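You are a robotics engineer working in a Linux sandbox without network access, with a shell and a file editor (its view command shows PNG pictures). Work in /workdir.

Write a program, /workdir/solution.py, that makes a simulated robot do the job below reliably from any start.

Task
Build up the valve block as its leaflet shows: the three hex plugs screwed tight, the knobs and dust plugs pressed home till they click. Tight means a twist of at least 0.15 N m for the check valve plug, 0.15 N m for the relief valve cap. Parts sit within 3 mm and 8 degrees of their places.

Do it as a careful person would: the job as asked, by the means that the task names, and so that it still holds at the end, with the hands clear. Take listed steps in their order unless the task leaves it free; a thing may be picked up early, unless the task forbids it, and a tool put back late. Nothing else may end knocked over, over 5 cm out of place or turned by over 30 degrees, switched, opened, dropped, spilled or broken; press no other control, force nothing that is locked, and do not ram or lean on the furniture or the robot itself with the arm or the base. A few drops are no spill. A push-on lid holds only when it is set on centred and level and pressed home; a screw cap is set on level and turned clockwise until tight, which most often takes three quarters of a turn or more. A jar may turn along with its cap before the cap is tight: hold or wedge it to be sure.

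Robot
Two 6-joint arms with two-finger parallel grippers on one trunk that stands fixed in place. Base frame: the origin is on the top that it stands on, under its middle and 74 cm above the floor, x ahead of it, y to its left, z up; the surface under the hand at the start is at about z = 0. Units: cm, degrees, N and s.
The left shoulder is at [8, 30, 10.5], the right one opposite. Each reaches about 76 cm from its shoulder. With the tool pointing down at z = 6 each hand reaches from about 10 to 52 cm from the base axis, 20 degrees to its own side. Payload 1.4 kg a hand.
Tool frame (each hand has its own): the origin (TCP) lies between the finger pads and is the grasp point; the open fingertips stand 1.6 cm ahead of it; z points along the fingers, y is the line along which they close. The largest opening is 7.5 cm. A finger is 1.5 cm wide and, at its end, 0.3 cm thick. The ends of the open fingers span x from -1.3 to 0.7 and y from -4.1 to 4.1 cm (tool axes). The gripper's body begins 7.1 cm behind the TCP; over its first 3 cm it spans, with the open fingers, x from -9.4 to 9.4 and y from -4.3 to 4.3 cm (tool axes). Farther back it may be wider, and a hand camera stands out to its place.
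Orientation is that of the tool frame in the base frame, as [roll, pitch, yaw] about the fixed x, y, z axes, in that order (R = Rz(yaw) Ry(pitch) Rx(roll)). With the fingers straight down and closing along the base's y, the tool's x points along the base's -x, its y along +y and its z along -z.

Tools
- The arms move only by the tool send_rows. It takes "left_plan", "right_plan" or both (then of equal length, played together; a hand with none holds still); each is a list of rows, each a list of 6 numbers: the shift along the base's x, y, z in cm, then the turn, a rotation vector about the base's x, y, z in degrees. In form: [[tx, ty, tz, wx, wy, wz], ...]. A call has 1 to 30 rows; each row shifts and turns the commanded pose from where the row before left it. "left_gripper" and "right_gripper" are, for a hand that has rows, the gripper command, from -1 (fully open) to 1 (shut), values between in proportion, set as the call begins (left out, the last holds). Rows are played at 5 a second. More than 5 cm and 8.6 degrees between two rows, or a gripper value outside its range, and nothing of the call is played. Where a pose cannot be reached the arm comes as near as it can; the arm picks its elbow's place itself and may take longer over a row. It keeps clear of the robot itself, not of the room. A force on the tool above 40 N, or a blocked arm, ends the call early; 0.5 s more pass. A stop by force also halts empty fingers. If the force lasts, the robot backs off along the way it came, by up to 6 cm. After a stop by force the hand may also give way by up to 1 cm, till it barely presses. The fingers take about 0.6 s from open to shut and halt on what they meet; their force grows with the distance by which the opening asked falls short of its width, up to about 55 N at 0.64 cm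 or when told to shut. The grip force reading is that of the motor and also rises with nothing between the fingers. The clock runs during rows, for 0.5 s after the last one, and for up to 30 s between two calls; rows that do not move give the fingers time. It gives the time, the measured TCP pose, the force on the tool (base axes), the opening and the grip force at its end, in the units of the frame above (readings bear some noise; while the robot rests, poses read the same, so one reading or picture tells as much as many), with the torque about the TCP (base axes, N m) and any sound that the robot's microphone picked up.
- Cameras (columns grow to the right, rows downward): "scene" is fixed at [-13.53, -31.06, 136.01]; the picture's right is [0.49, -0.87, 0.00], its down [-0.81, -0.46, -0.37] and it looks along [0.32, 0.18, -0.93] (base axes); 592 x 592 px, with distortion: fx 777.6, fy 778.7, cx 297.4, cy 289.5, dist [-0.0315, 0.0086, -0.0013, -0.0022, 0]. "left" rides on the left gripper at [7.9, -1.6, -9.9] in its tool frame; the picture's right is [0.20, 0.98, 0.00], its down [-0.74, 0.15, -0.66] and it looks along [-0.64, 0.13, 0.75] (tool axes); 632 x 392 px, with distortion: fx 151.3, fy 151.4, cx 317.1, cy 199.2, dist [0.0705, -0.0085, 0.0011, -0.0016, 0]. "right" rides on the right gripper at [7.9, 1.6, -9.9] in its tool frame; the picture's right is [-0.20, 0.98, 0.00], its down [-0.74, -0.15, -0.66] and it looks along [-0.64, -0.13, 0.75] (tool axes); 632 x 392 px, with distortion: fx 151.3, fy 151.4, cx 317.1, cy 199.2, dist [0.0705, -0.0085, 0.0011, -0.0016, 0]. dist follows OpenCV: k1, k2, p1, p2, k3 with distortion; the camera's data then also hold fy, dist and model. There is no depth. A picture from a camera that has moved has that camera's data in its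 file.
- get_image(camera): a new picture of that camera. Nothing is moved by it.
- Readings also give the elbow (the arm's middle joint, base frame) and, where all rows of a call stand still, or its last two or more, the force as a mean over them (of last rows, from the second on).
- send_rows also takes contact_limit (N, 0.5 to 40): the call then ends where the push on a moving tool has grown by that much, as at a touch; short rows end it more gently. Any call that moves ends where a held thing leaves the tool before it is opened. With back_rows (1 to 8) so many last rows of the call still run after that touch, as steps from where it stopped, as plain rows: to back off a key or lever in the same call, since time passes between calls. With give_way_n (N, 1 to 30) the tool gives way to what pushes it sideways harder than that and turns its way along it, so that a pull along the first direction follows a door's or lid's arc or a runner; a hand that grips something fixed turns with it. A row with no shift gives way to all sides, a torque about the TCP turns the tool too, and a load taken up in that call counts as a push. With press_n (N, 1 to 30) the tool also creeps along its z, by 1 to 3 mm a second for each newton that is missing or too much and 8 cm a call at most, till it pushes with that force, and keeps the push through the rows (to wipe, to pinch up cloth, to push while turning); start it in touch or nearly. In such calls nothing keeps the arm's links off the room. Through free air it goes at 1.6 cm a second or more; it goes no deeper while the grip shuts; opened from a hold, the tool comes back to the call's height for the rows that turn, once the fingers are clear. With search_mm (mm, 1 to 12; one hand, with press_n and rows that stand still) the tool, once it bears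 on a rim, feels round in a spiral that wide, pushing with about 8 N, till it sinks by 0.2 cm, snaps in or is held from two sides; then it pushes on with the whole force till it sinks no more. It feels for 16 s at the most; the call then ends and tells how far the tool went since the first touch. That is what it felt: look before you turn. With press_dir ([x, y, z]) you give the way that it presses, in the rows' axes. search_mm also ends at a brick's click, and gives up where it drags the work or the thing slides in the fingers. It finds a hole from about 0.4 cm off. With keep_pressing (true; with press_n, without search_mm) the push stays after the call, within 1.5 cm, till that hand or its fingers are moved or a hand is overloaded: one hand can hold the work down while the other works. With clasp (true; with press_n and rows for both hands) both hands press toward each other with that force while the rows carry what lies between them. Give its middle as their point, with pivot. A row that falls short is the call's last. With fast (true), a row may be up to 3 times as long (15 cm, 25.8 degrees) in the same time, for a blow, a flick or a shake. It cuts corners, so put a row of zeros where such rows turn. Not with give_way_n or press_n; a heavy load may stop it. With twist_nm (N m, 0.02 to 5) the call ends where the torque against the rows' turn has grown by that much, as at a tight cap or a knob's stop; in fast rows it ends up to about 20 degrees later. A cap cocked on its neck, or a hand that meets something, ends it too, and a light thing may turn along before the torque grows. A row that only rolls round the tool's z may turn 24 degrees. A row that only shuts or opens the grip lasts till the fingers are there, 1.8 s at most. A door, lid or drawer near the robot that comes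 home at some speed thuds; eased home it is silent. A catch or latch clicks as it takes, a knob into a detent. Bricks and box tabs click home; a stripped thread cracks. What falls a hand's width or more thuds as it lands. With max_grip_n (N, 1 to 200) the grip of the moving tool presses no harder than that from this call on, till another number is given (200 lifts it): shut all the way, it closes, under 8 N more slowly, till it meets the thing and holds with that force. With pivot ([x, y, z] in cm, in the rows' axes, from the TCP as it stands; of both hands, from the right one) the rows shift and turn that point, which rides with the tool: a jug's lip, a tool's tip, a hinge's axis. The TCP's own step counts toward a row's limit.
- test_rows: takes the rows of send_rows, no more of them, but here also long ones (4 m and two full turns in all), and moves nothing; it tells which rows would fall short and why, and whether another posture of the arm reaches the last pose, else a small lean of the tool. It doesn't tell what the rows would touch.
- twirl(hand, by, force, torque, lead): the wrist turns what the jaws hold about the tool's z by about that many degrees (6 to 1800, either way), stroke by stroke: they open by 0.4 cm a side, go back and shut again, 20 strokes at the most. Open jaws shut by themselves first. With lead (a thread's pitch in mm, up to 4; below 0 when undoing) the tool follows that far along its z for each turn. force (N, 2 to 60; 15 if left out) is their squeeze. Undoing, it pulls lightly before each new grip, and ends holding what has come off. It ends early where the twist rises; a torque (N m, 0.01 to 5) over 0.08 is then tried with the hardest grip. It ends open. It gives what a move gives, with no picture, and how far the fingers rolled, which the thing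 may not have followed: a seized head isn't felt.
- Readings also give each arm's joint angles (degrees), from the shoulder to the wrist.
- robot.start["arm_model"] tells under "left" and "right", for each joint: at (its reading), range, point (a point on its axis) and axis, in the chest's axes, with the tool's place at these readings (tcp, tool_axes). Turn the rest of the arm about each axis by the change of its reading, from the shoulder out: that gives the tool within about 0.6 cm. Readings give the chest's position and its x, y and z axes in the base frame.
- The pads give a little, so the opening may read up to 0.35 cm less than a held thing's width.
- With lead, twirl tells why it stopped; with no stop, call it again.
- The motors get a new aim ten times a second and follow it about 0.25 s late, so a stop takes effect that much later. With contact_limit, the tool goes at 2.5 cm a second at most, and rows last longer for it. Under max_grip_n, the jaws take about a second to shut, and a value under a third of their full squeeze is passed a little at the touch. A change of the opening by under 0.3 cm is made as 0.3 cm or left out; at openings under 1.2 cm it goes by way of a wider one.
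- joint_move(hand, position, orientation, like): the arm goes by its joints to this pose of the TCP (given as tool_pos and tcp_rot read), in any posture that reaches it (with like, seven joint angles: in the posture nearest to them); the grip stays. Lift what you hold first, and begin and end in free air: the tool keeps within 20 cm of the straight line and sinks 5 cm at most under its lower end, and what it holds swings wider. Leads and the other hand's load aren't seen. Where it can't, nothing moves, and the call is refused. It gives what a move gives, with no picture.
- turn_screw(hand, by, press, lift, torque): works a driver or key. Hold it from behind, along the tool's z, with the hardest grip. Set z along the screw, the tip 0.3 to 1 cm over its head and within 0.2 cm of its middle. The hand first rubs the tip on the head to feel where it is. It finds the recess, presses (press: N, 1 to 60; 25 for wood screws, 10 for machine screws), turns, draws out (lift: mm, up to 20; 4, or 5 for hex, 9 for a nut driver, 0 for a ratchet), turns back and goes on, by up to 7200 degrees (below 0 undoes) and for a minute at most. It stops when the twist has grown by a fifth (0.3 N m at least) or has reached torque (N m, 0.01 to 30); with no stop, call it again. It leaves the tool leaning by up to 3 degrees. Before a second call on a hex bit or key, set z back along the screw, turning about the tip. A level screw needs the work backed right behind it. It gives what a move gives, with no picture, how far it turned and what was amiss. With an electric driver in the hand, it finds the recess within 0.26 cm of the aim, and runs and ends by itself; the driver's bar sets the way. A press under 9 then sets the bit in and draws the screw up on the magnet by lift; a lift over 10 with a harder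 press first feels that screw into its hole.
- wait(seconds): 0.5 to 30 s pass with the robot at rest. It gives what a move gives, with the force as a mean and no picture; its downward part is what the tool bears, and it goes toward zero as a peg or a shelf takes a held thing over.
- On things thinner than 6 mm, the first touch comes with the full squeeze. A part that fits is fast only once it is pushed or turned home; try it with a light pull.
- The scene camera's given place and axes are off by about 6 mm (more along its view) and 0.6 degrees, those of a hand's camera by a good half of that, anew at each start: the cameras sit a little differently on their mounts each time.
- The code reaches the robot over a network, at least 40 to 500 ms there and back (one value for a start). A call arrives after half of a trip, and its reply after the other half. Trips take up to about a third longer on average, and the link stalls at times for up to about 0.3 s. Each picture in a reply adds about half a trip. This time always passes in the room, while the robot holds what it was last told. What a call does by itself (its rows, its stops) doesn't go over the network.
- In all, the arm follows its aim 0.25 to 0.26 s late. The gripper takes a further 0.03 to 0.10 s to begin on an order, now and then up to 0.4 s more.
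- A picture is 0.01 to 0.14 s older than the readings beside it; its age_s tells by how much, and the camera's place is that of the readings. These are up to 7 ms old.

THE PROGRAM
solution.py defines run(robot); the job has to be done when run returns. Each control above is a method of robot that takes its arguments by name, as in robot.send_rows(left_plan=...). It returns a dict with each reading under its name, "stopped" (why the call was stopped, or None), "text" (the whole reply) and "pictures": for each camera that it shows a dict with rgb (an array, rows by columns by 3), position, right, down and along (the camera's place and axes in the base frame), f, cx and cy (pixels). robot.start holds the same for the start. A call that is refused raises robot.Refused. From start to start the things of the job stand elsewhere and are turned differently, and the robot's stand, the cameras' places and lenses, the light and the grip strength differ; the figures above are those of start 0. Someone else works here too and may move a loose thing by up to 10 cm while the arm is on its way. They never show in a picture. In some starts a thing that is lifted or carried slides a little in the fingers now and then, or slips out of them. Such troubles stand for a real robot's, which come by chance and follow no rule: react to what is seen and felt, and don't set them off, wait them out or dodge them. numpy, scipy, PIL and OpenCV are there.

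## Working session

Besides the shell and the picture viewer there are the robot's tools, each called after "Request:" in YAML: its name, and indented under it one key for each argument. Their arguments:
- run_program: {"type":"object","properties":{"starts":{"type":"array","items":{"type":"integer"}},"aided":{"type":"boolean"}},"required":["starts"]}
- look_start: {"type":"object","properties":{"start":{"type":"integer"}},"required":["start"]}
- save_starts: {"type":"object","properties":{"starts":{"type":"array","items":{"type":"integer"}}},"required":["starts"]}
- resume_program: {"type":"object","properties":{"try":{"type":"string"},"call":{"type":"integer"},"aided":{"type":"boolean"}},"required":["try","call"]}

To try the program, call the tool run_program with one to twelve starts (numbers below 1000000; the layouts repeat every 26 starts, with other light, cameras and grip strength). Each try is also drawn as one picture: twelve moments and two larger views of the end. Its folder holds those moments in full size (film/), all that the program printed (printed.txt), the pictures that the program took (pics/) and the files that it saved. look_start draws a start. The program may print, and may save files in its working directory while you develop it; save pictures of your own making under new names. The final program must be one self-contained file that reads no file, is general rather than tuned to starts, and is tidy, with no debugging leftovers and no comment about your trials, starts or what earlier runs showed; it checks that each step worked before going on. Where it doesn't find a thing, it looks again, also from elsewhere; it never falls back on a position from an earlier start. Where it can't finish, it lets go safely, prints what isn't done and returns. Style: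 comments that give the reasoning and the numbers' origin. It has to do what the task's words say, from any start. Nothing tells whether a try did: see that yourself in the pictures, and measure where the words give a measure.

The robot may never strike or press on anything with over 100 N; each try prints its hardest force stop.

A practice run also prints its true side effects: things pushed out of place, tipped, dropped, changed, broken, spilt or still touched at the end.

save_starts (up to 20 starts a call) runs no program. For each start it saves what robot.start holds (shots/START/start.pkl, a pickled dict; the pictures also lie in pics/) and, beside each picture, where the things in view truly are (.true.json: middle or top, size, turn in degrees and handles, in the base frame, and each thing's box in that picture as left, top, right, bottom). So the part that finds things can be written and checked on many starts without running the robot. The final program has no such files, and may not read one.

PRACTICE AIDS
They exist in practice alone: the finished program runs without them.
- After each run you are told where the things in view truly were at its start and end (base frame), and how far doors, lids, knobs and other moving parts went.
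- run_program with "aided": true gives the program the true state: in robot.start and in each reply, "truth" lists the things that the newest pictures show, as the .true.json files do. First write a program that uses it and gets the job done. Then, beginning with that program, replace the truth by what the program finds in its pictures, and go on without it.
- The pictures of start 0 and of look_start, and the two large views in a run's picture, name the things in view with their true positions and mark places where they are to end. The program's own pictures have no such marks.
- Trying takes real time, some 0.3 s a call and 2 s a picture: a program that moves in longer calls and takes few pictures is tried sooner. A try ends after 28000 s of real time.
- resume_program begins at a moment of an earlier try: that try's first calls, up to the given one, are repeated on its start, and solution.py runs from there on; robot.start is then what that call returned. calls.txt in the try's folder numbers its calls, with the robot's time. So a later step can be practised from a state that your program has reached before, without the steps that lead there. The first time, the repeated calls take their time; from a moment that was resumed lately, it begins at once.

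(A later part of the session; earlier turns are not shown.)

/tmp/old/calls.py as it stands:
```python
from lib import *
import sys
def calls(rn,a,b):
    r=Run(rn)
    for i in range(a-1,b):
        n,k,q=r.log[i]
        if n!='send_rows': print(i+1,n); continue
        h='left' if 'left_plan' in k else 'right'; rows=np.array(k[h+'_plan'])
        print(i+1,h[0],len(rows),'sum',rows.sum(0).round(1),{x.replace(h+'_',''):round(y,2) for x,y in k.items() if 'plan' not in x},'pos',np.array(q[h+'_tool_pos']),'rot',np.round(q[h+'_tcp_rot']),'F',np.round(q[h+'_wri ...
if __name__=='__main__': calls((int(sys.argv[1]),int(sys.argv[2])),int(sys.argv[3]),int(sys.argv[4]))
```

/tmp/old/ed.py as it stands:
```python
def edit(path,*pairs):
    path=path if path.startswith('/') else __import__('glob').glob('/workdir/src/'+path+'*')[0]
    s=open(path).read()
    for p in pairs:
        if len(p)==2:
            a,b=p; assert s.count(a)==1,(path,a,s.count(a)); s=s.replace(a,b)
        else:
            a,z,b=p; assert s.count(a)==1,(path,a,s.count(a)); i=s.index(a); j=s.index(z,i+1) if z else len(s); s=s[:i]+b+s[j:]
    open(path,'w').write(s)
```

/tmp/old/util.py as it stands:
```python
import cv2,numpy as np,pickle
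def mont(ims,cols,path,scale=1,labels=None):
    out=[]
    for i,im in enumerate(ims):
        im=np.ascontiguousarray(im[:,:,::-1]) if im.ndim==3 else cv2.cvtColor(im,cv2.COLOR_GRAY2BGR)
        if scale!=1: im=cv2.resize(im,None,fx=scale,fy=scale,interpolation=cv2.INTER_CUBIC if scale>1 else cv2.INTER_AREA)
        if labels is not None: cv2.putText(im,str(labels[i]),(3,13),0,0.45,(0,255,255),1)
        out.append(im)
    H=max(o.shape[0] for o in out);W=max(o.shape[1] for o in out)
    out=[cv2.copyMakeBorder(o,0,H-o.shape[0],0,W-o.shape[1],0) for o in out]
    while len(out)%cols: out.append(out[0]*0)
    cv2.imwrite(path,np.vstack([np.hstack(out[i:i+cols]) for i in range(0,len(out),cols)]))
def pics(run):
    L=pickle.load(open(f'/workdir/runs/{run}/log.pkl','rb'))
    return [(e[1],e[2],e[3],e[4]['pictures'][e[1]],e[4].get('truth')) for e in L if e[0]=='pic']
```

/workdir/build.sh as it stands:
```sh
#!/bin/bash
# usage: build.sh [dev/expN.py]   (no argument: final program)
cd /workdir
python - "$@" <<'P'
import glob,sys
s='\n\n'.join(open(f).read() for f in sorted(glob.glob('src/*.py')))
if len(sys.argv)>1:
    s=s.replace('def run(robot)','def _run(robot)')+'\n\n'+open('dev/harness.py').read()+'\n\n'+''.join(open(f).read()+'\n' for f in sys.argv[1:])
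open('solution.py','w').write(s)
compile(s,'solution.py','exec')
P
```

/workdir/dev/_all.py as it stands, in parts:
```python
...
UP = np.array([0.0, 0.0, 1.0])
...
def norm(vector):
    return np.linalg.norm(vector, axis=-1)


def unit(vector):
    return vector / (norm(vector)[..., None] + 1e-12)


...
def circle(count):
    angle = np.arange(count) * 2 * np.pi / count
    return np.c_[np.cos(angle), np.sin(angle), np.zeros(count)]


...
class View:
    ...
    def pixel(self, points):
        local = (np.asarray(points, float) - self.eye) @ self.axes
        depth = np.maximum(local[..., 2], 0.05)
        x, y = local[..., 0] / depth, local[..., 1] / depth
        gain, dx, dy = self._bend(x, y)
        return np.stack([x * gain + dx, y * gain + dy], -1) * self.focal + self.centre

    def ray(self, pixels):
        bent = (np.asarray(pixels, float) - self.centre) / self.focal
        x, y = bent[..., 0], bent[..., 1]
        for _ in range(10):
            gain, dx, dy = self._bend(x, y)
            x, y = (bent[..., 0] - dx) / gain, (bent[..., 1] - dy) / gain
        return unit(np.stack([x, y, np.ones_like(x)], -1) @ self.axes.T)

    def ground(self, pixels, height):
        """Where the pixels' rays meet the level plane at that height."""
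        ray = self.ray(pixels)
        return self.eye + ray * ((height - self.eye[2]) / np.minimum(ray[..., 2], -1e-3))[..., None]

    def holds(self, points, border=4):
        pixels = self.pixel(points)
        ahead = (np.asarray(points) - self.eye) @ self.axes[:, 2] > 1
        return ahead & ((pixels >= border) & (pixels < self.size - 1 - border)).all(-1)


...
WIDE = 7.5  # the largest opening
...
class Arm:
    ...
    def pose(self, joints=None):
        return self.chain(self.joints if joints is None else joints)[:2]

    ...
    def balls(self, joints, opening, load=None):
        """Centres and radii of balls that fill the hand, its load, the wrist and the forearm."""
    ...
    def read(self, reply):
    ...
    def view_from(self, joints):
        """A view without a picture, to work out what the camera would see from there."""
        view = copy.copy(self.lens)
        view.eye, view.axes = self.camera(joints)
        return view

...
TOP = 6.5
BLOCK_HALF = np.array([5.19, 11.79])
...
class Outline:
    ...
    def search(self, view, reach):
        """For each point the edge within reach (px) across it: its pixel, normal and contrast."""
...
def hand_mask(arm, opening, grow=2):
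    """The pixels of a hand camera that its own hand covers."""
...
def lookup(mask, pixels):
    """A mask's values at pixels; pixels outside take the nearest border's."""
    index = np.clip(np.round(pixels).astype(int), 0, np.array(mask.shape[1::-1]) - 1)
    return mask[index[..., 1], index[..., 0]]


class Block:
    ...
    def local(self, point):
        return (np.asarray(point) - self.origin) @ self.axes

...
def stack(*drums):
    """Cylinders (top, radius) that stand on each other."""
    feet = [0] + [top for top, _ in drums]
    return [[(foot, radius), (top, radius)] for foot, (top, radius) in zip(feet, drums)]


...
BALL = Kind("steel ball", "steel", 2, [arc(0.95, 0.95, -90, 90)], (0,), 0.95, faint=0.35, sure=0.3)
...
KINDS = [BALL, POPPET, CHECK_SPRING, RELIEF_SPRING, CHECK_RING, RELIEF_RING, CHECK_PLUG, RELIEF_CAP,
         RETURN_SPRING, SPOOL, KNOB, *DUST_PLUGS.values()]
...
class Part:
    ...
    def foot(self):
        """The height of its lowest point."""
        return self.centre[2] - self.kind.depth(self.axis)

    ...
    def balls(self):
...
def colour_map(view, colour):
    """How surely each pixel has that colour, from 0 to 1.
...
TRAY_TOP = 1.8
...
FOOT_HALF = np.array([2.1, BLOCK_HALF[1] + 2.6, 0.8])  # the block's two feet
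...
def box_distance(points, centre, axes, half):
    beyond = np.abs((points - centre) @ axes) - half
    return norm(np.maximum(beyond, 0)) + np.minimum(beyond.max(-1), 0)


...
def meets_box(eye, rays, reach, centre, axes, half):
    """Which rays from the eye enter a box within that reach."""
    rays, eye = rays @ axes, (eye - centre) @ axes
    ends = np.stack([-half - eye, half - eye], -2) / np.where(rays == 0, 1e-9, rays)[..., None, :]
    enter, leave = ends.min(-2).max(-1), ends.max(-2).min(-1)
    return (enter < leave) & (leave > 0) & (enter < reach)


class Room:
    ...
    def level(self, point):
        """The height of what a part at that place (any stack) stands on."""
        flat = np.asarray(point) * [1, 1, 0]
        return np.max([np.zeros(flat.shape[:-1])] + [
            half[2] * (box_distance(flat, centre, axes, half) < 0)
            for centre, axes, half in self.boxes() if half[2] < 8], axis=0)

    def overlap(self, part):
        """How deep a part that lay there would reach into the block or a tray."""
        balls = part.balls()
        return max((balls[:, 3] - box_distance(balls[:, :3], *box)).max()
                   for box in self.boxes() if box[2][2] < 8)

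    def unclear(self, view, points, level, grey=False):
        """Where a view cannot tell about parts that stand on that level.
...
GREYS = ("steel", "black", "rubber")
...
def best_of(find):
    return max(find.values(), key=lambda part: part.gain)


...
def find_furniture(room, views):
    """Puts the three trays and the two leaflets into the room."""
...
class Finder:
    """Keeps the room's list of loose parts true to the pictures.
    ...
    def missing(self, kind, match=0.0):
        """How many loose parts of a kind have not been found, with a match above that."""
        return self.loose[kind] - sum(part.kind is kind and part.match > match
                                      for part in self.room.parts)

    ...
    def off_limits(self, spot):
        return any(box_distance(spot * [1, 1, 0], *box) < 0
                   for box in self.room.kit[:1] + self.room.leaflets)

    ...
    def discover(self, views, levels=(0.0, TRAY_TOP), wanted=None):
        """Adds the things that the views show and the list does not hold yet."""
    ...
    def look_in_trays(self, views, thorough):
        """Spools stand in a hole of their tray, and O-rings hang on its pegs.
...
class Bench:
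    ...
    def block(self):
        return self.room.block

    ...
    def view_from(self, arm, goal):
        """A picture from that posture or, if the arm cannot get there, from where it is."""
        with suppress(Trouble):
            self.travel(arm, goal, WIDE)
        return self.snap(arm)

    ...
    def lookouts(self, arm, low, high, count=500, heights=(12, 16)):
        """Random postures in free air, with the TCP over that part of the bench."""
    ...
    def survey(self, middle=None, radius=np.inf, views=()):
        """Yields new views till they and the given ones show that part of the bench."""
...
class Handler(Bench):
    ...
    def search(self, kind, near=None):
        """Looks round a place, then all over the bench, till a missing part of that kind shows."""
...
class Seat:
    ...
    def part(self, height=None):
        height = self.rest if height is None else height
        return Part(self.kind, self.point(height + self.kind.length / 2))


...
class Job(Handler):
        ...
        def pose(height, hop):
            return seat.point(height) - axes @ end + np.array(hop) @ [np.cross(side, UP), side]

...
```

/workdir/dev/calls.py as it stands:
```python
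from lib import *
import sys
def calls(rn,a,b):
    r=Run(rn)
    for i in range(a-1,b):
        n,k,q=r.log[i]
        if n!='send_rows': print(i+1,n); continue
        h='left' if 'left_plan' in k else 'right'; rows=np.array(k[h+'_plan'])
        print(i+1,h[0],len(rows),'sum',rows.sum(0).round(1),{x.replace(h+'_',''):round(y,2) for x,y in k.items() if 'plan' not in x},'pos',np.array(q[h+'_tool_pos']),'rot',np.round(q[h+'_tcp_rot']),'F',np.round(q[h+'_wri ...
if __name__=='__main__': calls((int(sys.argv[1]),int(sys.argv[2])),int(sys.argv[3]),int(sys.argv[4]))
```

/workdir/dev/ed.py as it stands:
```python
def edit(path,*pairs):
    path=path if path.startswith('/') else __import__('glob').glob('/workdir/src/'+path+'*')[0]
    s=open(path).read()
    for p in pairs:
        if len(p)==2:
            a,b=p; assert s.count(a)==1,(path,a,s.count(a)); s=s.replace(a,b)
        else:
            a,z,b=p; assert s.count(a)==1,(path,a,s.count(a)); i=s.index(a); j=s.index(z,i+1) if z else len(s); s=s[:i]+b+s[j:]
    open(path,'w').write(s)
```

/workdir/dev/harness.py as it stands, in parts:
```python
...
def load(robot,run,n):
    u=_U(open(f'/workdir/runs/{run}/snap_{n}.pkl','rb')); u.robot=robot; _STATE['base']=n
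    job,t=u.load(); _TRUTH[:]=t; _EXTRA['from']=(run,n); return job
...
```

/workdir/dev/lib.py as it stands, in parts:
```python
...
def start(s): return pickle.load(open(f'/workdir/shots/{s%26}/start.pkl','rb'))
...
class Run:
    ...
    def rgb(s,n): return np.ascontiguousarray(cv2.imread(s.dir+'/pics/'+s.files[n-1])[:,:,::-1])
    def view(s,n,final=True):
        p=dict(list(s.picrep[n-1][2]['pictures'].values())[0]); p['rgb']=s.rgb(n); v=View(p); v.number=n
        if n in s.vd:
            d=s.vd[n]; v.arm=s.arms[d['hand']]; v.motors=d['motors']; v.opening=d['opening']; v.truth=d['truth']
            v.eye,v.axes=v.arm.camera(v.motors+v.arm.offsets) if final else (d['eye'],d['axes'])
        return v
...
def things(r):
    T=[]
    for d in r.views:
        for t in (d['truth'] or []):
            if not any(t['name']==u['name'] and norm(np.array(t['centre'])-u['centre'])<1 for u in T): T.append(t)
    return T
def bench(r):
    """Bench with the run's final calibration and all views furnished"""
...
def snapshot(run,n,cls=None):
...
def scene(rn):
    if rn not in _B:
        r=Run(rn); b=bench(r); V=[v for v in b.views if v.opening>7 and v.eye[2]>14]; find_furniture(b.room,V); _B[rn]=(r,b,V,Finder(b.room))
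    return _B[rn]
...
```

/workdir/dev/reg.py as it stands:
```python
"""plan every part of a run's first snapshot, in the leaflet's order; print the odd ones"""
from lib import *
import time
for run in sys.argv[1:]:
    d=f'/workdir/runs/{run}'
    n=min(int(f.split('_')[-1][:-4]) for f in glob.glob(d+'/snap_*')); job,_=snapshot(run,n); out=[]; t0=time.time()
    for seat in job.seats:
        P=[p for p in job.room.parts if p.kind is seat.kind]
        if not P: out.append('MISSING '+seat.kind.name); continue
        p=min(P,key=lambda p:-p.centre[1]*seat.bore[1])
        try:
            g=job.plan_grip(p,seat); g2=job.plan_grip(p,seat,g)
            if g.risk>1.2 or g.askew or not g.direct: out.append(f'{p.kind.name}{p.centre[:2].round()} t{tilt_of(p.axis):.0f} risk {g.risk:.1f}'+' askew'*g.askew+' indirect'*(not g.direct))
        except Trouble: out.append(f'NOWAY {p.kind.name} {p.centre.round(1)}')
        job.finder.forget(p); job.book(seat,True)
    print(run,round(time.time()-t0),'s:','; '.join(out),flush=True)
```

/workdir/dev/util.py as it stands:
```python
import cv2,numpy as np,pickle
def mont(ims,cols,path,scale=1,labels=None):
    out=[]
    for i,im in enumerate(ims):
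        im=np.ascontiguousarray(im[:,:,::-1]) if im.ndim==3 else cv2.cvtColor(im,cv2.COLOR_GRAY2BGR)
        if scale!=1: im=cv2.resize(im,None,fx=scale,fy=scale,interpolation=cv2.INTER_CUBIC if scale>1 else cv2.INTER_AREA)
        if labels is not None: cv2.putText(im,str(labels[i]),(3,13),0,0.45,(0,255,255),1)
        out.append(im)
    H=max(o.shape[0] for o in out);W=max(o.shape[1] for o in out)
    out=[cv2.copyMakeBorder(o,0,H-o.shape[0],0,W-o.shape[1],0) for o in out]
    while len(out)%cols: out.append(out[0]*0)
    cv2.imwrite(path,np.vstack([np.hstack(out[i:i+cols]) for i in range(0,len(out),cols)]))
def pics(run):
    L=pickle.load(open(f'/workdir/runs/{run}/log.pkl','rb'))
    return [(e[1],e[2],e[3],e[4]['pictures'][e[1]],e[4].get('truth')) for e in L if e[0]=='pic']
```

View /workdir/v/a.png

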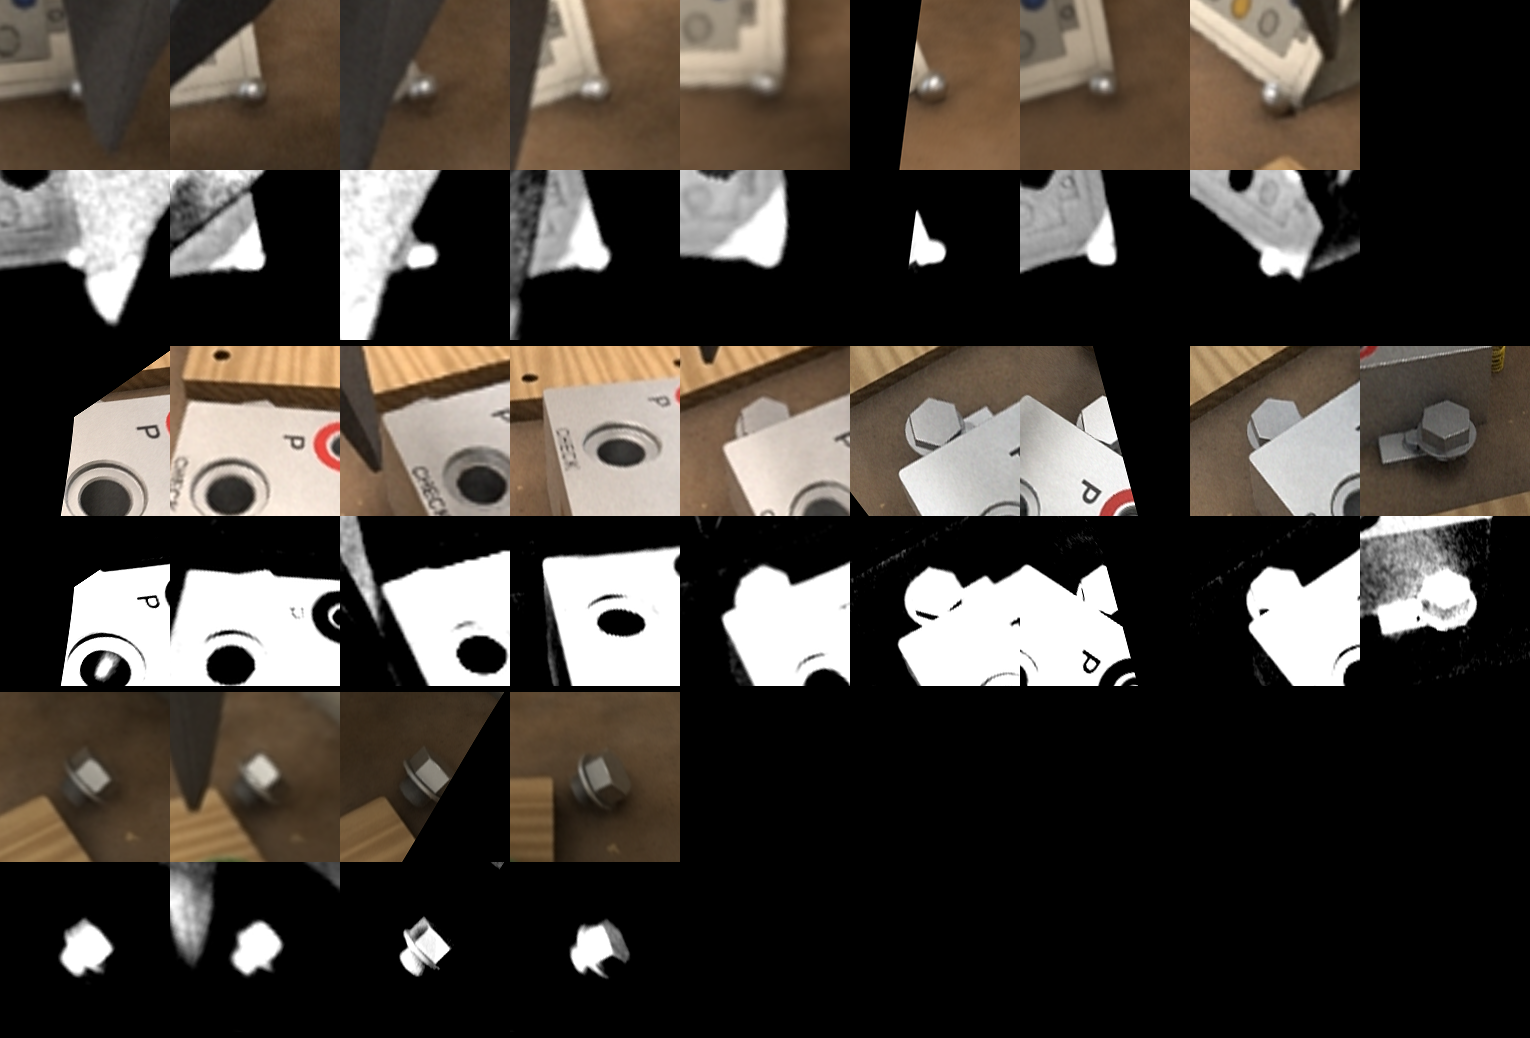

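```bash
cd /workdir/dev; export OMP_NUM_THREADS=1; python calls.py 34 225 252 270 | cut -c1-190; python - <<'EOF'
from lib import *
r=Run((34,225)); ims=[r.rgb(n) for n in (91,93,94,95)]
s=cv2.imread('/workdir/shots/17/pics/000_scene.png')[:,:,::-1]
a=np.vstack([np.hstack(ims[:2]),np.hstack(ims[2:])]); s=cv2.resize(s[:330,60:420],None,fx=1.5,fy=1.5); s=np.pad(s,((0,a.shape[0]-s.shape[0]),(0,0),(0,0)))
cv2.imwrite('/workdir/v/a.png',np.hstack([a,s])[:,:,::-1])
EOF
```

```text
252 get_image
253 r 7 sum [-0.9 -0.1 -0.6  1.1  4.  -0. ] {'gripper': 0.31} pos [ 62.71 -15.86   5.87] rot [177. -36.  77.] F [-6. -1. -1.] w 2.62  
254 r 5 sum [-3.2 -7.1  1.4 -0.9 -1.7 -0.9] {'gripper': 0.09} pos [ 58.66 -22.2    4.96] rot [-179.  -35.   74.] F [ 6. -1. -0.] w 3.44  
255 r 4 sum [ 0.2  0.9 -3.   0.3 -0.7  1.5] {'gripper': 0.09} pos [ 59.62 -21.79   4.27] rot [176. -36.  79.] F [ 2. -0.  1.] w 3.44  
256 r 3 sum [ 0.4 -0.5 -0.2 -0.4 -0.9 -0.5] {} pos [ 59.8  -21.99   3.92] rot [175. -36.  79.] F [ 3. -1.  0.] w 3.44  
257 r 3 sum [-0.   0.  -0.4  0.   0.   0. ] {} pos [ 59.7  -22.05   3.44] rot [176. -36.  79.] F [ 2. -0.  1.] w 3.44  
258 r 3 sum [ 0.  -0.  -0.4  0.1  0.4 -0.5] {} pos [ 59.79 -22.01   3.4 ] rot [175. -36.  79.] F [-1. -1.  0.] w 3.44  
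259 r 4 sum [-0.   0.  -0.4  0.  -0.  -0. ] {} pos [ 59.88 -22.02   2.99] rot [175. -36.  80.] F [ 3. -1.  0.] w 3.44  
260 r 4 sum [-0.   0.  -0.4  0.   0.   0. ] {} pos [ 59.83 -22.06   2.63] rot [175. -36.  79.] F [1. 0. 0.] w 3.44  
261 r 4 sum [-0.1  0.  -0.5 -0.1 -0.4  0.5] {} pos [ 59.76 -22.07   2.31] rot [175. -36.  80.] F [0. 0. 1.] w 3.44  
262 r 4 sum [-0.   0.2 -0.6 -0.6  0.4 -0.2] {} pos [ 59.76 -21.84   2.32] rot [175. -37.  80.] F [ 2. -3.  5.] w 3.44  
263 r 6 sum [ 0.6 -0.2  6.9  1.3 -4.   0.5] {} pos [ 60.16 -22.02   5.93] rot [174. -37.  81.] F [-0.  0. -2.] w 3.44  
264 r 7 sum [ 2.6  6.7 -0.8  0.7  3.6  0.3] {'gripper': 0.31} pos [ 63.64 -15.35   8.62] rot [171. -37.  82.] F [-3. -0.  0.] w 2.62  
265 r 9 sum [-0.6 -1.4 -5.4 -1.2  6.5 -2.8] {'gripper': 0.31} pos [ 61.97 -15.78   2.71] rot [-178.  -37.   75.] F [-16.   2.   0.] w 2.62  
266 get_image
267 r 4 sum [0. 0. 0. 0. 0. 0.] {'gripper': 0.17} pos [ 62.14 -15.81   2.82] rot [-178.  -37.   75.] F [-4.  0.  2.] w 3.1  
268 r 4 sum [-0.6  0.6  1.5  2.   2.   1.5] {'max_grip_n': 200} pos [ 62.08 -15.7    3.22] rot [-178.  -39.   75.] F [-5. -1.  3.] w 3.1 stopped in row 3 (ri 
269 r 22 sum [ -2.8  -9.8   4.  -65.9 -40.4  50.6] {'gripper': -1.0} pos [ 59.41 -25.82   6.4 ] rot [162.  23. 147.] F [ 6.  0. -0.] w 7.47  
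270 get_image
```

View /workdir/v/a.png

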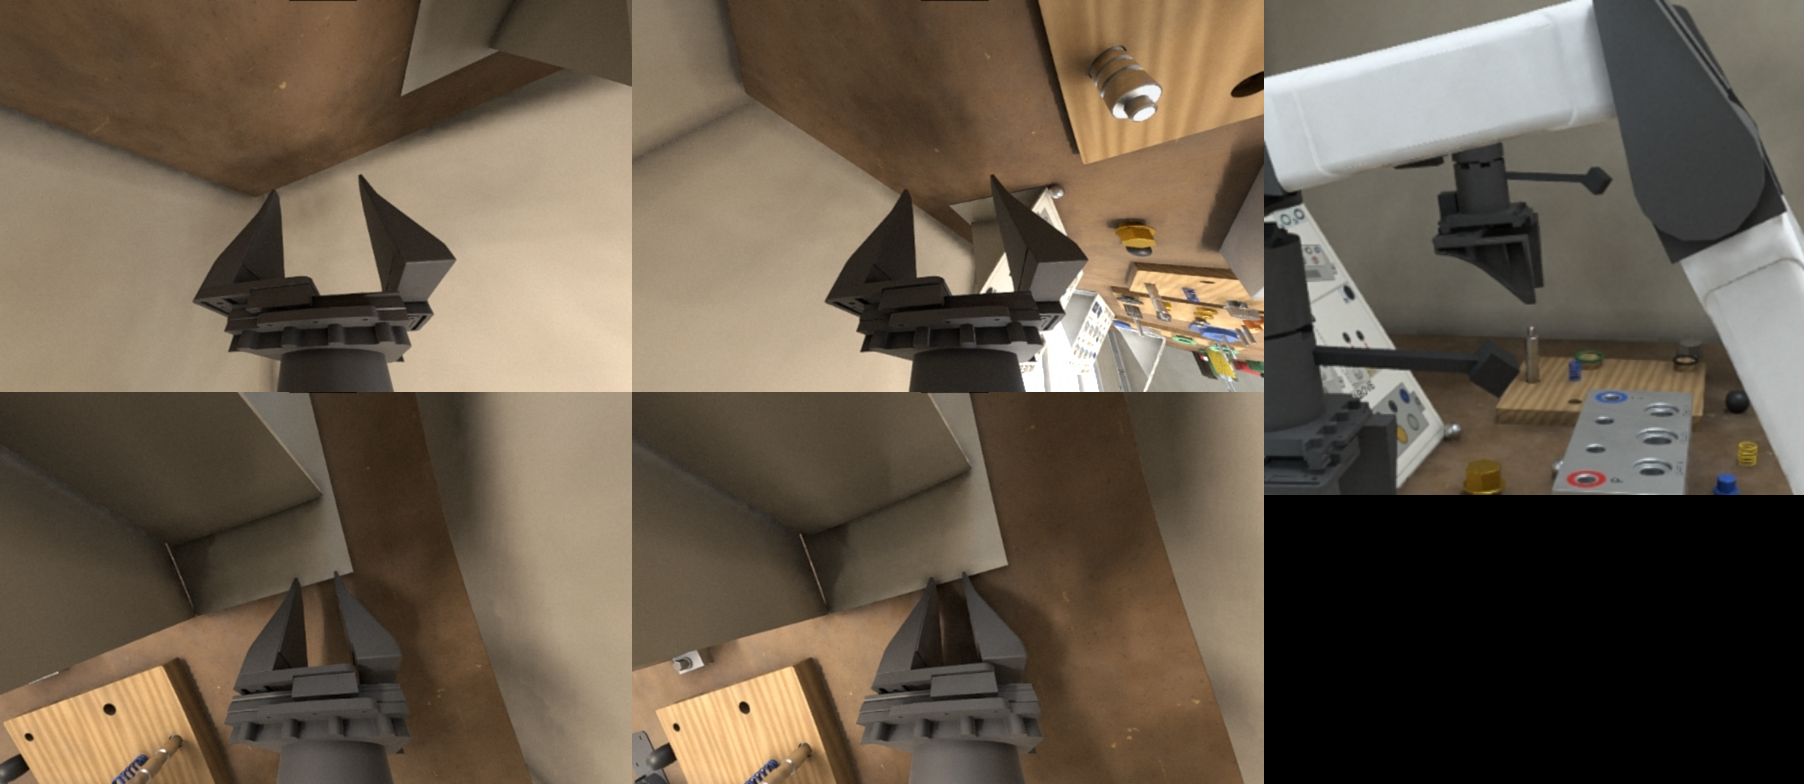

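```bash
cd /workdir/dev; export OMP_NUM_THREADS=1; python - <<'EOF'
from lib import *
r=Run((34,225)); v=r.view(95); print(r.block.origin)
for n,P in ((95,[(375,172),(196,218),(338,77),(420+632-632,2),(500,200),(570,385)]),(91,[(255,195),(400,135),(560,72),(402,95),(0,105),(120,150)])):
    v=r.view(n); print(n,v.ground(np.array(P,float),0).round(1).tolist())
v=r.view(95); a=v.arm; q=v.motors+a.offsets; C,R=a.balls(q,2.6); i=(C[:,0]+R).argmax(); print(C[i],R[i], a.pose(q)[0], v.eye)
for s in range(0,26,3):
    d=start(s); import json; T=json.load(open(glob.glob(f'/workdir/shots/{s}/pics/*scene.true.json')[0])); T=T if isinstance(T,list) else T['things']
    print(s,[ (t['name'],t.get('centre') or t.get('top')) for t in T if not any(k.name.endswith(t['name']) for k in KINDS)])
EOF
grep -n "def fill_hull" -A6 ../src/30_block.py; grep -n "^def hand_mask" -A22 ../src/30_block.py; grep -n "^def lookup" -A6 ../src/30_block.py; grep -n "^BLOCK_HALF\|^TOP" ../src/30_block.py
```

```text
[26.32 -0.22  6.5 ]
95 [[67.2, -14.9, 0.0], [48.5, -13.0, 0.0], [66.8, -6.9, 0.0], [72.9, -5.5, 0.0], [74.0, -19.7, 0.0], [74.2, -33.2, 0.0]]
91 [[72.8, -46.5, 0.0], [72.9, -14.7, 0.0], [74.1, 3.9, 0.0], [65.2, -15.2, 0.0], [47.4, -48.3, 0.0], [53.8, -48.4, 0.0]]
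[ 64.75 -28.28  12.5 ] 4.5 [ 62.11 -15.27   1.27] [ 65.16 -14.71  13.48]
0 []
3 []
6 []
9 []
12 []
15 []
18 []
21 []
24 []
114:def fill_hull(mask, pixels):
115-    hull = cv2.convexHull(np.clip(pixels, -2000, 2000).astype(np.float32))
116-    cv2.fillConvexPoly(mask, np.round(hull * 16).astype(np.int32), 1, shift=4)
117-
118-
119-def hand_mask(arm, opening, grow=2):
120-    """The pixels of a hand camera that its own hand covers."""
119:def hand_mask(arm, opening, grow=2):
120-    """The pixels of a hand camera that its own hand covers."""
121-    local = arm.in_tool(arm.lens)
122-    mask = np.zeros(local.rgb.shape[:2], np.uint8)
123-    for sign in (-1, 1):
124-        levels = [[[x, sign * (opening / 2 + y), z] for x in (FRONT + 0.028 * (TIP - z), back)
125-                   for y in (0, thick)] for z, back, thick in FINGER]
126-        for upper, lower in zip(levels, levels[1:]):
127-            fill_hull(mask, local.pixel(upper + lower))
128-    fill_hull(mask, local.pixel([[x, y, z] for x in (1.0, -9.4) for y in (-6.2, 6.2)
129-                                 for z in (-5.4, -9.0, -13.0)]))
130-    return cv2.dilate(mask, np.ones((2 * grow + 1,) * 2, np.uint8)) if grow else mask
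131-
132-
133-def lookup(mask, pixels):
134-    """A mask's values at pixels; pixels outside take the nearest border's."""
135-    index = np.clip(np.round(pixels).astype(int), 0, np.array(mask.shape[1::-1]) - 1)
136-    return mask[index[..., 1], index[..., 0]]
137-
138-
139-class Block:
140-    """The block's pose, and the fit of a camera's pose to its edges."""
141-
133:def lookup(mask, pixels):
134-    """A mask's values at pixels; pixels outside take the nearest border's."""
135-    index = np.clip(np.round(pixels).astype(int), 0, np.array(mask.shape[1::-1]) - 1)
136-    return mask[index[..., 1], index[..., 0]]
137-
138-
139-class Block:
7:TOP = 6.5
8:BLOCK_HALF = np.array([5.19, 11.79])
```

```bash
cd /workdir/dev; export OMP_NUM_THREADS=1; cat > e1.py <<'EOF'
from ed import edit
edit('50',('''        """A leaflet on its stand, by the middle of its foot. It leans back by 18 degrees."""''',
'''        """A leaflet by the middle of its foot. It leans back by 18 degrees on a stand 20 cm deep."""'''),
('half = np.array([5.0, half_width, 20.0])','half = np.array([10.5, half_width, 20.0])'),
('''                (middle + [-58, -60, 0]''','''                (middle + [66, 0, 0], np.eye(3), np.array([20, 199, 99])),  # its back wall
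                (middle + [-58, -60, 0]'''),
('''    def boxes(self):
''','''    def body(self):
        """The block and its feet."""
        middle, axes = self.block.origin * [1, 1, 0], self.block.axes
        return [(middle, axes, np.r_[BLOCK_HALF, TOP]), (middle, axes, FOOT_HALF)]

    def boxes(self):
'''),
('''            middle, axes = self.block.origin, self.block.axes
            boxes = boxes + [
                (middle * [1, 1, 0], axes, np.r_[BLOCK_HALF, TOP]),
                (middle * [1, 1, 0], axes, FOOT_HALF),
''','''            middle = self.block.origin
            boxes = boxes + self.body() + [
'''),
('''    def tall(self):''','''    def behind_block(self, eye, points, margin):
        """Whether the block, grown by a margin, hides points from an eye (any stacks)."""
        middle, axes, half = self.body()[0]
        return meets_box(eye, unit(points - eye), norm(points - eye), middle, axes, half + margin)

    def tall(self):'''))
edit('55',('''            seen = view.holds(points) & (lookup(view.hidden, pixels) == 0) & ~meets_box(''','''            weight = seen''','''            seen = (view.holds(points) & (lookup(view.hidden, pixels) == 0)
                    & ~room.behind_block(view.eye, points, 0.3))
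'''),
('''        for colour in ("red", "blue", "green", "yellow", "black", "steel"):
            mask = ((colour_map(view, colour) > 0.55) & (view.hidden == 0)).astype(np.uint8)
''','''        # Grey parts would merge with the block and the leaflet where they show next to them.
        rays = view.ray(np.stack(np.meshgrid(*(np.arange(0.5, size, 2) for size in view.size)), -1))
        boxes = self.room.leaflets + self.room.body() * (TOP not in levels)
        grey = np.any([meets_box(view.eye, rays, np.inf, middle, axes, half + 0.25)
                       for middle, axes, half in boxes], axis=0)
        grey = cv2.resize(np.uint8(grey), view.size, interpolation=cv2.INTER_NEAREST)
        for colour in ("red", "blue", "green", "yellow", "black", "steel"):
            mask = np.uint8((colour_map(view, colour) > 0.55)
                            & (view.hidden + grey * (colour in GREYS) == 0))
'''),
('''                near = [other for other in self.finds
                        if norm(best_of(find).centre - best_of(other).centre) < 1.2]
''','''                near = [other for other in self.finds if best_of(find).clashes(best_of(other))]
'''))
edit('40',('''    def rods(self):''','''    def clashes(self, other):
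        """Whether two parts would take up the same room, beyond the errors of their places."""
        reach = sum(min(part.kind.radius, part.kind.length / 2) for part in (self, other))
        return norm(self.centre - other.centre) < max(1.2, reach - 0.6)

    def rods(self):'''))
edit('70',('''        blind = meets_box(eyes,''','''        left = tilt_of''','''        blind = self.room.behind_block(eyes, part.centre, 0.6) & (part.foot < TOP - 1)
'''))
edit('60',('''    def ground_seen(self''','''    def survey(''','''    @staticmethod
    def preview(arm, joints, hidden):
        """What the hand's camera would see from a posture; only its own hand counts as in the way."""
        view = arm.view_from(joints)
        view.hidden, view.bulk = hidden, ((), ())
        return view

    def ground_seen(self, view, cells):
        """Which cells, 1 cm over what parts stand on, a view shows from near and steeply enough.

        Once the furniture is known, grey parts there would also have to stand out against it.
        """
        way = cells - view.eye
        good = view.holds(cells, 12) & (norm(way) < 33) & (-way[:, 2] > 0.55 * norm(way))
        good &= lookup(view.hidden, view.pixel(cells)) == 0
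        good &= ~self.room.behind_block(view.eye, cells, 0.2)
        for height in np.unique(cells[good, 2]) if self.room.surveyed else ():
            these = good & (cells[:, 2] == height)
            good[these] = ~self.room.unclear(view, cells[these], height - 1, grey=True)
        return good

'''),
('''        cells = np.c_[x.ravel(), y.ravel(), np.ones(x.size)]
        cells = cells[(np.abs(self.block.local(cells)[:, :2]) > BLOCK_HALF + 0.8).any(1)]
''','''        cells = np.c_[x.ravel(), y.ravel(), np.zeros(x.size)]
        cells[:, 2] = self.room.level(cells) + 1
        cells = cells[box_distance(cells, *self.room.body()[0]) > 0.8]
        cells = cells[cells[:, 2] < TRAY_TOP + 2]
'''),
('''            unseen &= ~self.ground_seen(view, hidden[view.arm], cells)
''','''            unseen &= ~self.ground_seen(view, cells)
'''),
('''            sees = np.array([self.ground_seen(arm.view_from(joints), hidden[arm], cells)
''','''            sees = np.array([self.ground_seen(self.preview(arm, joints, hidden), cells)
'''),
('''        hidden = {arm: hand_mask(arm, WIDE, 8) for arm in self.able}
''',''),
('''            postures = self.lookouts(arm, cells[own, :2].min(0) - 10, cells[own, :2].max(0) + 10,
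                                     800)
''','''            hidden, spots = hand_mask(arm, WIDE, 8), cells[own, :2]
            postures = self.lookouts(arm, spots.min(0) - 10, spots.max(0) + 10, 800)
'''),
('''                unseen &= ~(self.ground_seen(view, hidden[arm], cells) | sees[best])''','''                unseen &= ~(self.ground_seen(view, cells) | sees[best])'''),
('''                view = arm.view_from(joints)
                view.hidden, view.bulk = hidden, ((), ())
                way =''','''                view = self.preview(arm, joints, hidden)
                way ='''))
EOF
python e1.py; python miss.py 34 217 24.2 3.7 2.2 steel | tail -8; python miss.py 34 225 45.6 -12.6 0.95 steel | tail -3
```

```text
13 21.0 unclear [False] [('black', array([23.8,  4.2,  1.1]), np.float64(0.0)), ('steel', array([24.1,  4.9,  1.1]), np.float64(0.0))]
15 24.0 unclear [False] [('black', array([23. ,  4.5,  1.1]), np.float64(0.0)), ('steel', array([23. ,  4.7,  1.1]), np.float64(0.0))]
18 23.0 unclear [ True] [('black', array([25.3,  4.7,  1.1]), np.float64(0.0)), ('steel', array([24.8,  5.3,  1.1]), np.float64(0.0))]
21 26.0 unclear [False] []
22 24.0 unclear [False] []
23 31.0 unclear [False] []
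29 23.0 unclear [ True] []
{'check valve plug': (array([24.3,  3.8,  2.2]), np.float64(3.5), np.float64(0.7), 0)}
18 27.0 unclear [ True] []
27 31.0 unclear [ True] []
{}
```

```bash
cd /workdir/dev; export OMP_NUM_THREADS=1; cat > e1.py <<'EOF'
from ed import edit
edit('60',('''        x, y = np.meshgrid(np.arange(2, 52, 1.5), np.arange(-47, 43, 1.5) + self.block.origin[1])
''','''        x, y = np.meshgrid(np.arange(2, 58 if self.room.surveyed else 52, 1.5),
                           np.arange(-47, 43, 1.5) + self.block.origin[1])
'''))
EOF
python e1.py; cat > t3.py <<'EOF'
from lib import *
import time
job,t=snapshot('034_start225',134)
m,A,h=job.room.leaflets[0]; job.room.leaflets[0]=(m+A@[5.5,0,0],A,h+[5.5,0,0])
def vf(arm,q):
    arm.motors=q-arm.offsets; v=job.preview(arm,q,hand_mask(arm,WIDE)); v.arm=arm; return v
job.view_from=vf
p=np.array([45.6,-12.6,.95]); probes=p+np.vstack([np.zeros(3),.7*circle(6)])
for surveyed,args in ((True,()),(True,()),(True,(p+[3,3,0],13))):
    t0=time.time(); V=list(job.survey(*args))
    print(len(V),round(time.time()-t0,1),[(round(norm(v.eye-p)),round(1-job.room.unclear(v,probes,0,True).mean(),1)) for v in V if v.holds(p) and norm(v.eye-p)<36])
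EOF
python t3.py
```

```text
16 2.5 [(27, np.float64(0.6)), (27, np.float64(0.6)), (33, np.float64(0.6)), (30, np.float64(0.1))]
15 2.6 [(33, np.float64(0.6)), (28, np.float64(0.6))]
3 1.1 [(35, np.float64(0.0)), (24, np.float64(0.4)), (21, np.float64(1.0))]
```

```bash
cd /workdir/dev; export OMP_NUM_THREADS=1; cat > e1.py <<'EOF'
from ed import edit
edit('60',('''            good[these] = ~self.room.unclear(view, cells[these], height - 1, grey=True)
''','''            probes = cells[these, None] + np.outer([0, 1], UP)
            good[these] = ~self.room.unclear(view, probes, height - 1, grey=True).any(1)
'''))
EOF
python e1.py; python t3.py; cat > stock.py <<'EOF'
"""stock.py RUN starts: first stock anew vs truth"""
from lib import *
import json,time
for s in sys.argv[2:]:
    s=int(s); r=Run((int(sys.argv[1]),s)); N=int(re.search(r' p(\d+) .* block',open(r.dir+'/notes.txt').read()).group(1))
    T=things(r) ; r.vd={n:d for n,d in r.vd.items() if n<=N}; b=bench(r); V=[v for v in b.views if v.number>6]; find_furniture(b.room,V); F=Finder(b.room); t=time.time()
    F.look_in_trays(V,True); F.discover(V)
    print(s,len(b.room.parts),len(F.finds),round(time.time()-t),'s missing',[k.name for k in KINDS if F.missing(k)],'weak',[(q.kind.name,q.centre.round(1).tolist(),round(float(q.match),2)) for q in b.room.parts if q.match<q.kind.sure or q.kind is BALL and min([9]+[norm(q.centre-u['centre']) for u in T if u['name']=='steel ball'])>1.2],
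      'spare',[(best_of(f).kind.name,best_of(f).centre.round().tolist(),round(float(best_of(f).match),2)) for f in F.finds if not any(p in b.room.parts for p in f.values())],flush=True)
EOF
python stock.py 34 209 210 214 215 217 > /tmp/a & python stock.py 34 219 221 224 225 226; wait; cat /tmp/a
```

```text
17 3.1 [(27, np.float64(0.6)), (33, np.float64(0.6)), (25, np.float64(0.6)), (35, np.float64(0.0)), (21, np.float64(0.9))]
17 3.2 [(33, np.float64(0.6)), (28, np.float64(0.6)), (23, np.float64(0.9)), (25, np.float64(0.4))]
3 1.4 [(29, np.float64(0.4)), (24, np.float64(0.9)), (21, np.float64(1.0))]
219 20 20 23 s missing [] weak [] spare []
221 20 20 23 s missing [] weak [('check valve o-ring', [22.3, -52.5, 2.9], 0.42)] spare []
224 20 20 25 s missing [] weak [('check valve plug', [38.8, -39.1, 1.6], 0.36)] spare []
225 19 19 22 s missing ['steel ball'] weak [('relief valve o-ring', [33.7, -32.5, 2.9], 0.41), ('relief poppet', [14.2, 25.7, 0.9], 0.4)] spare []
226 20 20 26 s missing [] weak [] spare []
209 20 20 28 s missing [] weak [] spare []
210 20 20 23 s missing [] weak [] spare []
214 20 20 28 s missing [] weak [] spare []
215 20 20 30 s missing [] weak [] spare []
217 19 21 23 s missing ['check valve plug'] weak [('steel ball', [24.8, 5.2, 0.9], 0.62)] spare [('steel ball', [23.0, 4.0, 1.0], 0.53), ('steel ball', [35.0, 14.0, 3.0], 0.39)]
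```

```bash
cd /workdir/dev; export OMP_NUM_THREADS=1; cat > e1.py <<'EOF'
from ed import edit
edit('50',('''    def overlap(self, part):''','''    def unclear(''','''    def bears(self, part):
        """Whether a part can lie there: within the error of its place, not sunk nor afloat."""
        balls = part.balls()
        sunk = max((balls[:, 3] - box_distance(balls[:, :3], *box)).max()
                   for box in self.boxes() if box[2][2] < 8)
        return sunk < 0.55 and self.level(part.centre + 0.6 * circle(6)).max() > part.foot - 0.1

'''))
edit('55',('''            if self.room.overlap(part) < 0.55:  # else it is a shadow on a side of the block
''','''            if self.room.bears(part):
'''),
('''                    if (0.35 < size < 18 and''','''    def off_limits''','''                    if (0.35 < size < 18 and norm(spot - view.eye) < 36 and spot[0] > -2
                            and level in self.room.level(spot + 1.3 * circle(6))
                            and not self.off_limits(spot)
                            and not self.room.unclear(view, spot[None], level, colour in GREYS)[0]):
                        yield colour, spot, level

'''),
('''levels=(0.0, TRAY_TOP), wanted''','''levels=(0.0, FOOT_HALF[2], TRAY_TOP), wanted'''),
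('''        level, known = self.room.level(part.centre), views + part.views
''','''        level, known = part.foot, views + part.views
'''))
EOF
python e1.py; python stock.py 34 209 210 214 215 217 > /tmp/a & python stock.py 34 219 221 224 225 226; wait; cat /tmp/a
```

```text
219 20 20 27 s missing [] weak [] spare []
221 20 20 26 s missing [] weak [('check valve o-ring', [22.3, -52.5, 2.9], 0.42)] spare []
224 20 20 30 s missing [] weak [('check valve plug', [38.8, -39.1, 1.6], 0.36)] spare []
225 19 19 25 s missing ['steel ball'] weak [('relief valve o-ring', [33.7, -32.5, 2.9], 0.41), ('relief poppet', [14.2, 25.7, 0.9], 0.4)] spare []
226 20 21 31 s missing [] weak [] spare [('steel ball', [25.0, 13.0, 2.0], 0.32)]
209 20 20 33 s missing [] weak [] spare []
210 20 20 25 s missing [] weak [] spare []
214 20 20 30 s missing [] weak [] spare []
215 20 20 38 s missing [] weak [] spare []
217 20 20 26 s missing [] weak [] spare []
```

```bash
cd /workdir/dev; export OMP_NUM_THREADS=1; cat > e1.py <<'EOF'
from ed import edit
edit('55',('''        level, known = part.foot, views + part.views
''','''        level, known = part.foot if part.views else self.room.level(part.centre), views + part.views
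'''))
EOF
python e1.py; python reg.py 034_start209 | cut -c1-300; cd ..; ./build.sh dev/job.py; python dev/lint.py | head -20
```

```text
034_start209 18 s: relief spring[44. 41.] t90 risk 1.5 indirect; red dust plug[14. 32.] t0 risk 1.6 askew indirect
unused []
attr? grip._replace 2253
attr? grip.askew 2411
attr? grip._replace 2232
attr? grip.cost 2239
attr? grip.cost 2253
attr? grip.cost 2287
attr? grip.cost 2235
attr? grip._replace 2288
attr? grip.cost 2296
attr? grip.cost 2232
attr? grip.askew 2584
long [('40', 209), ('40', 290), ('50', 53), ('55', 21), ('55', 62), ('55', 187), ('60', 174), ('70', 303), ('80', 178)]
```

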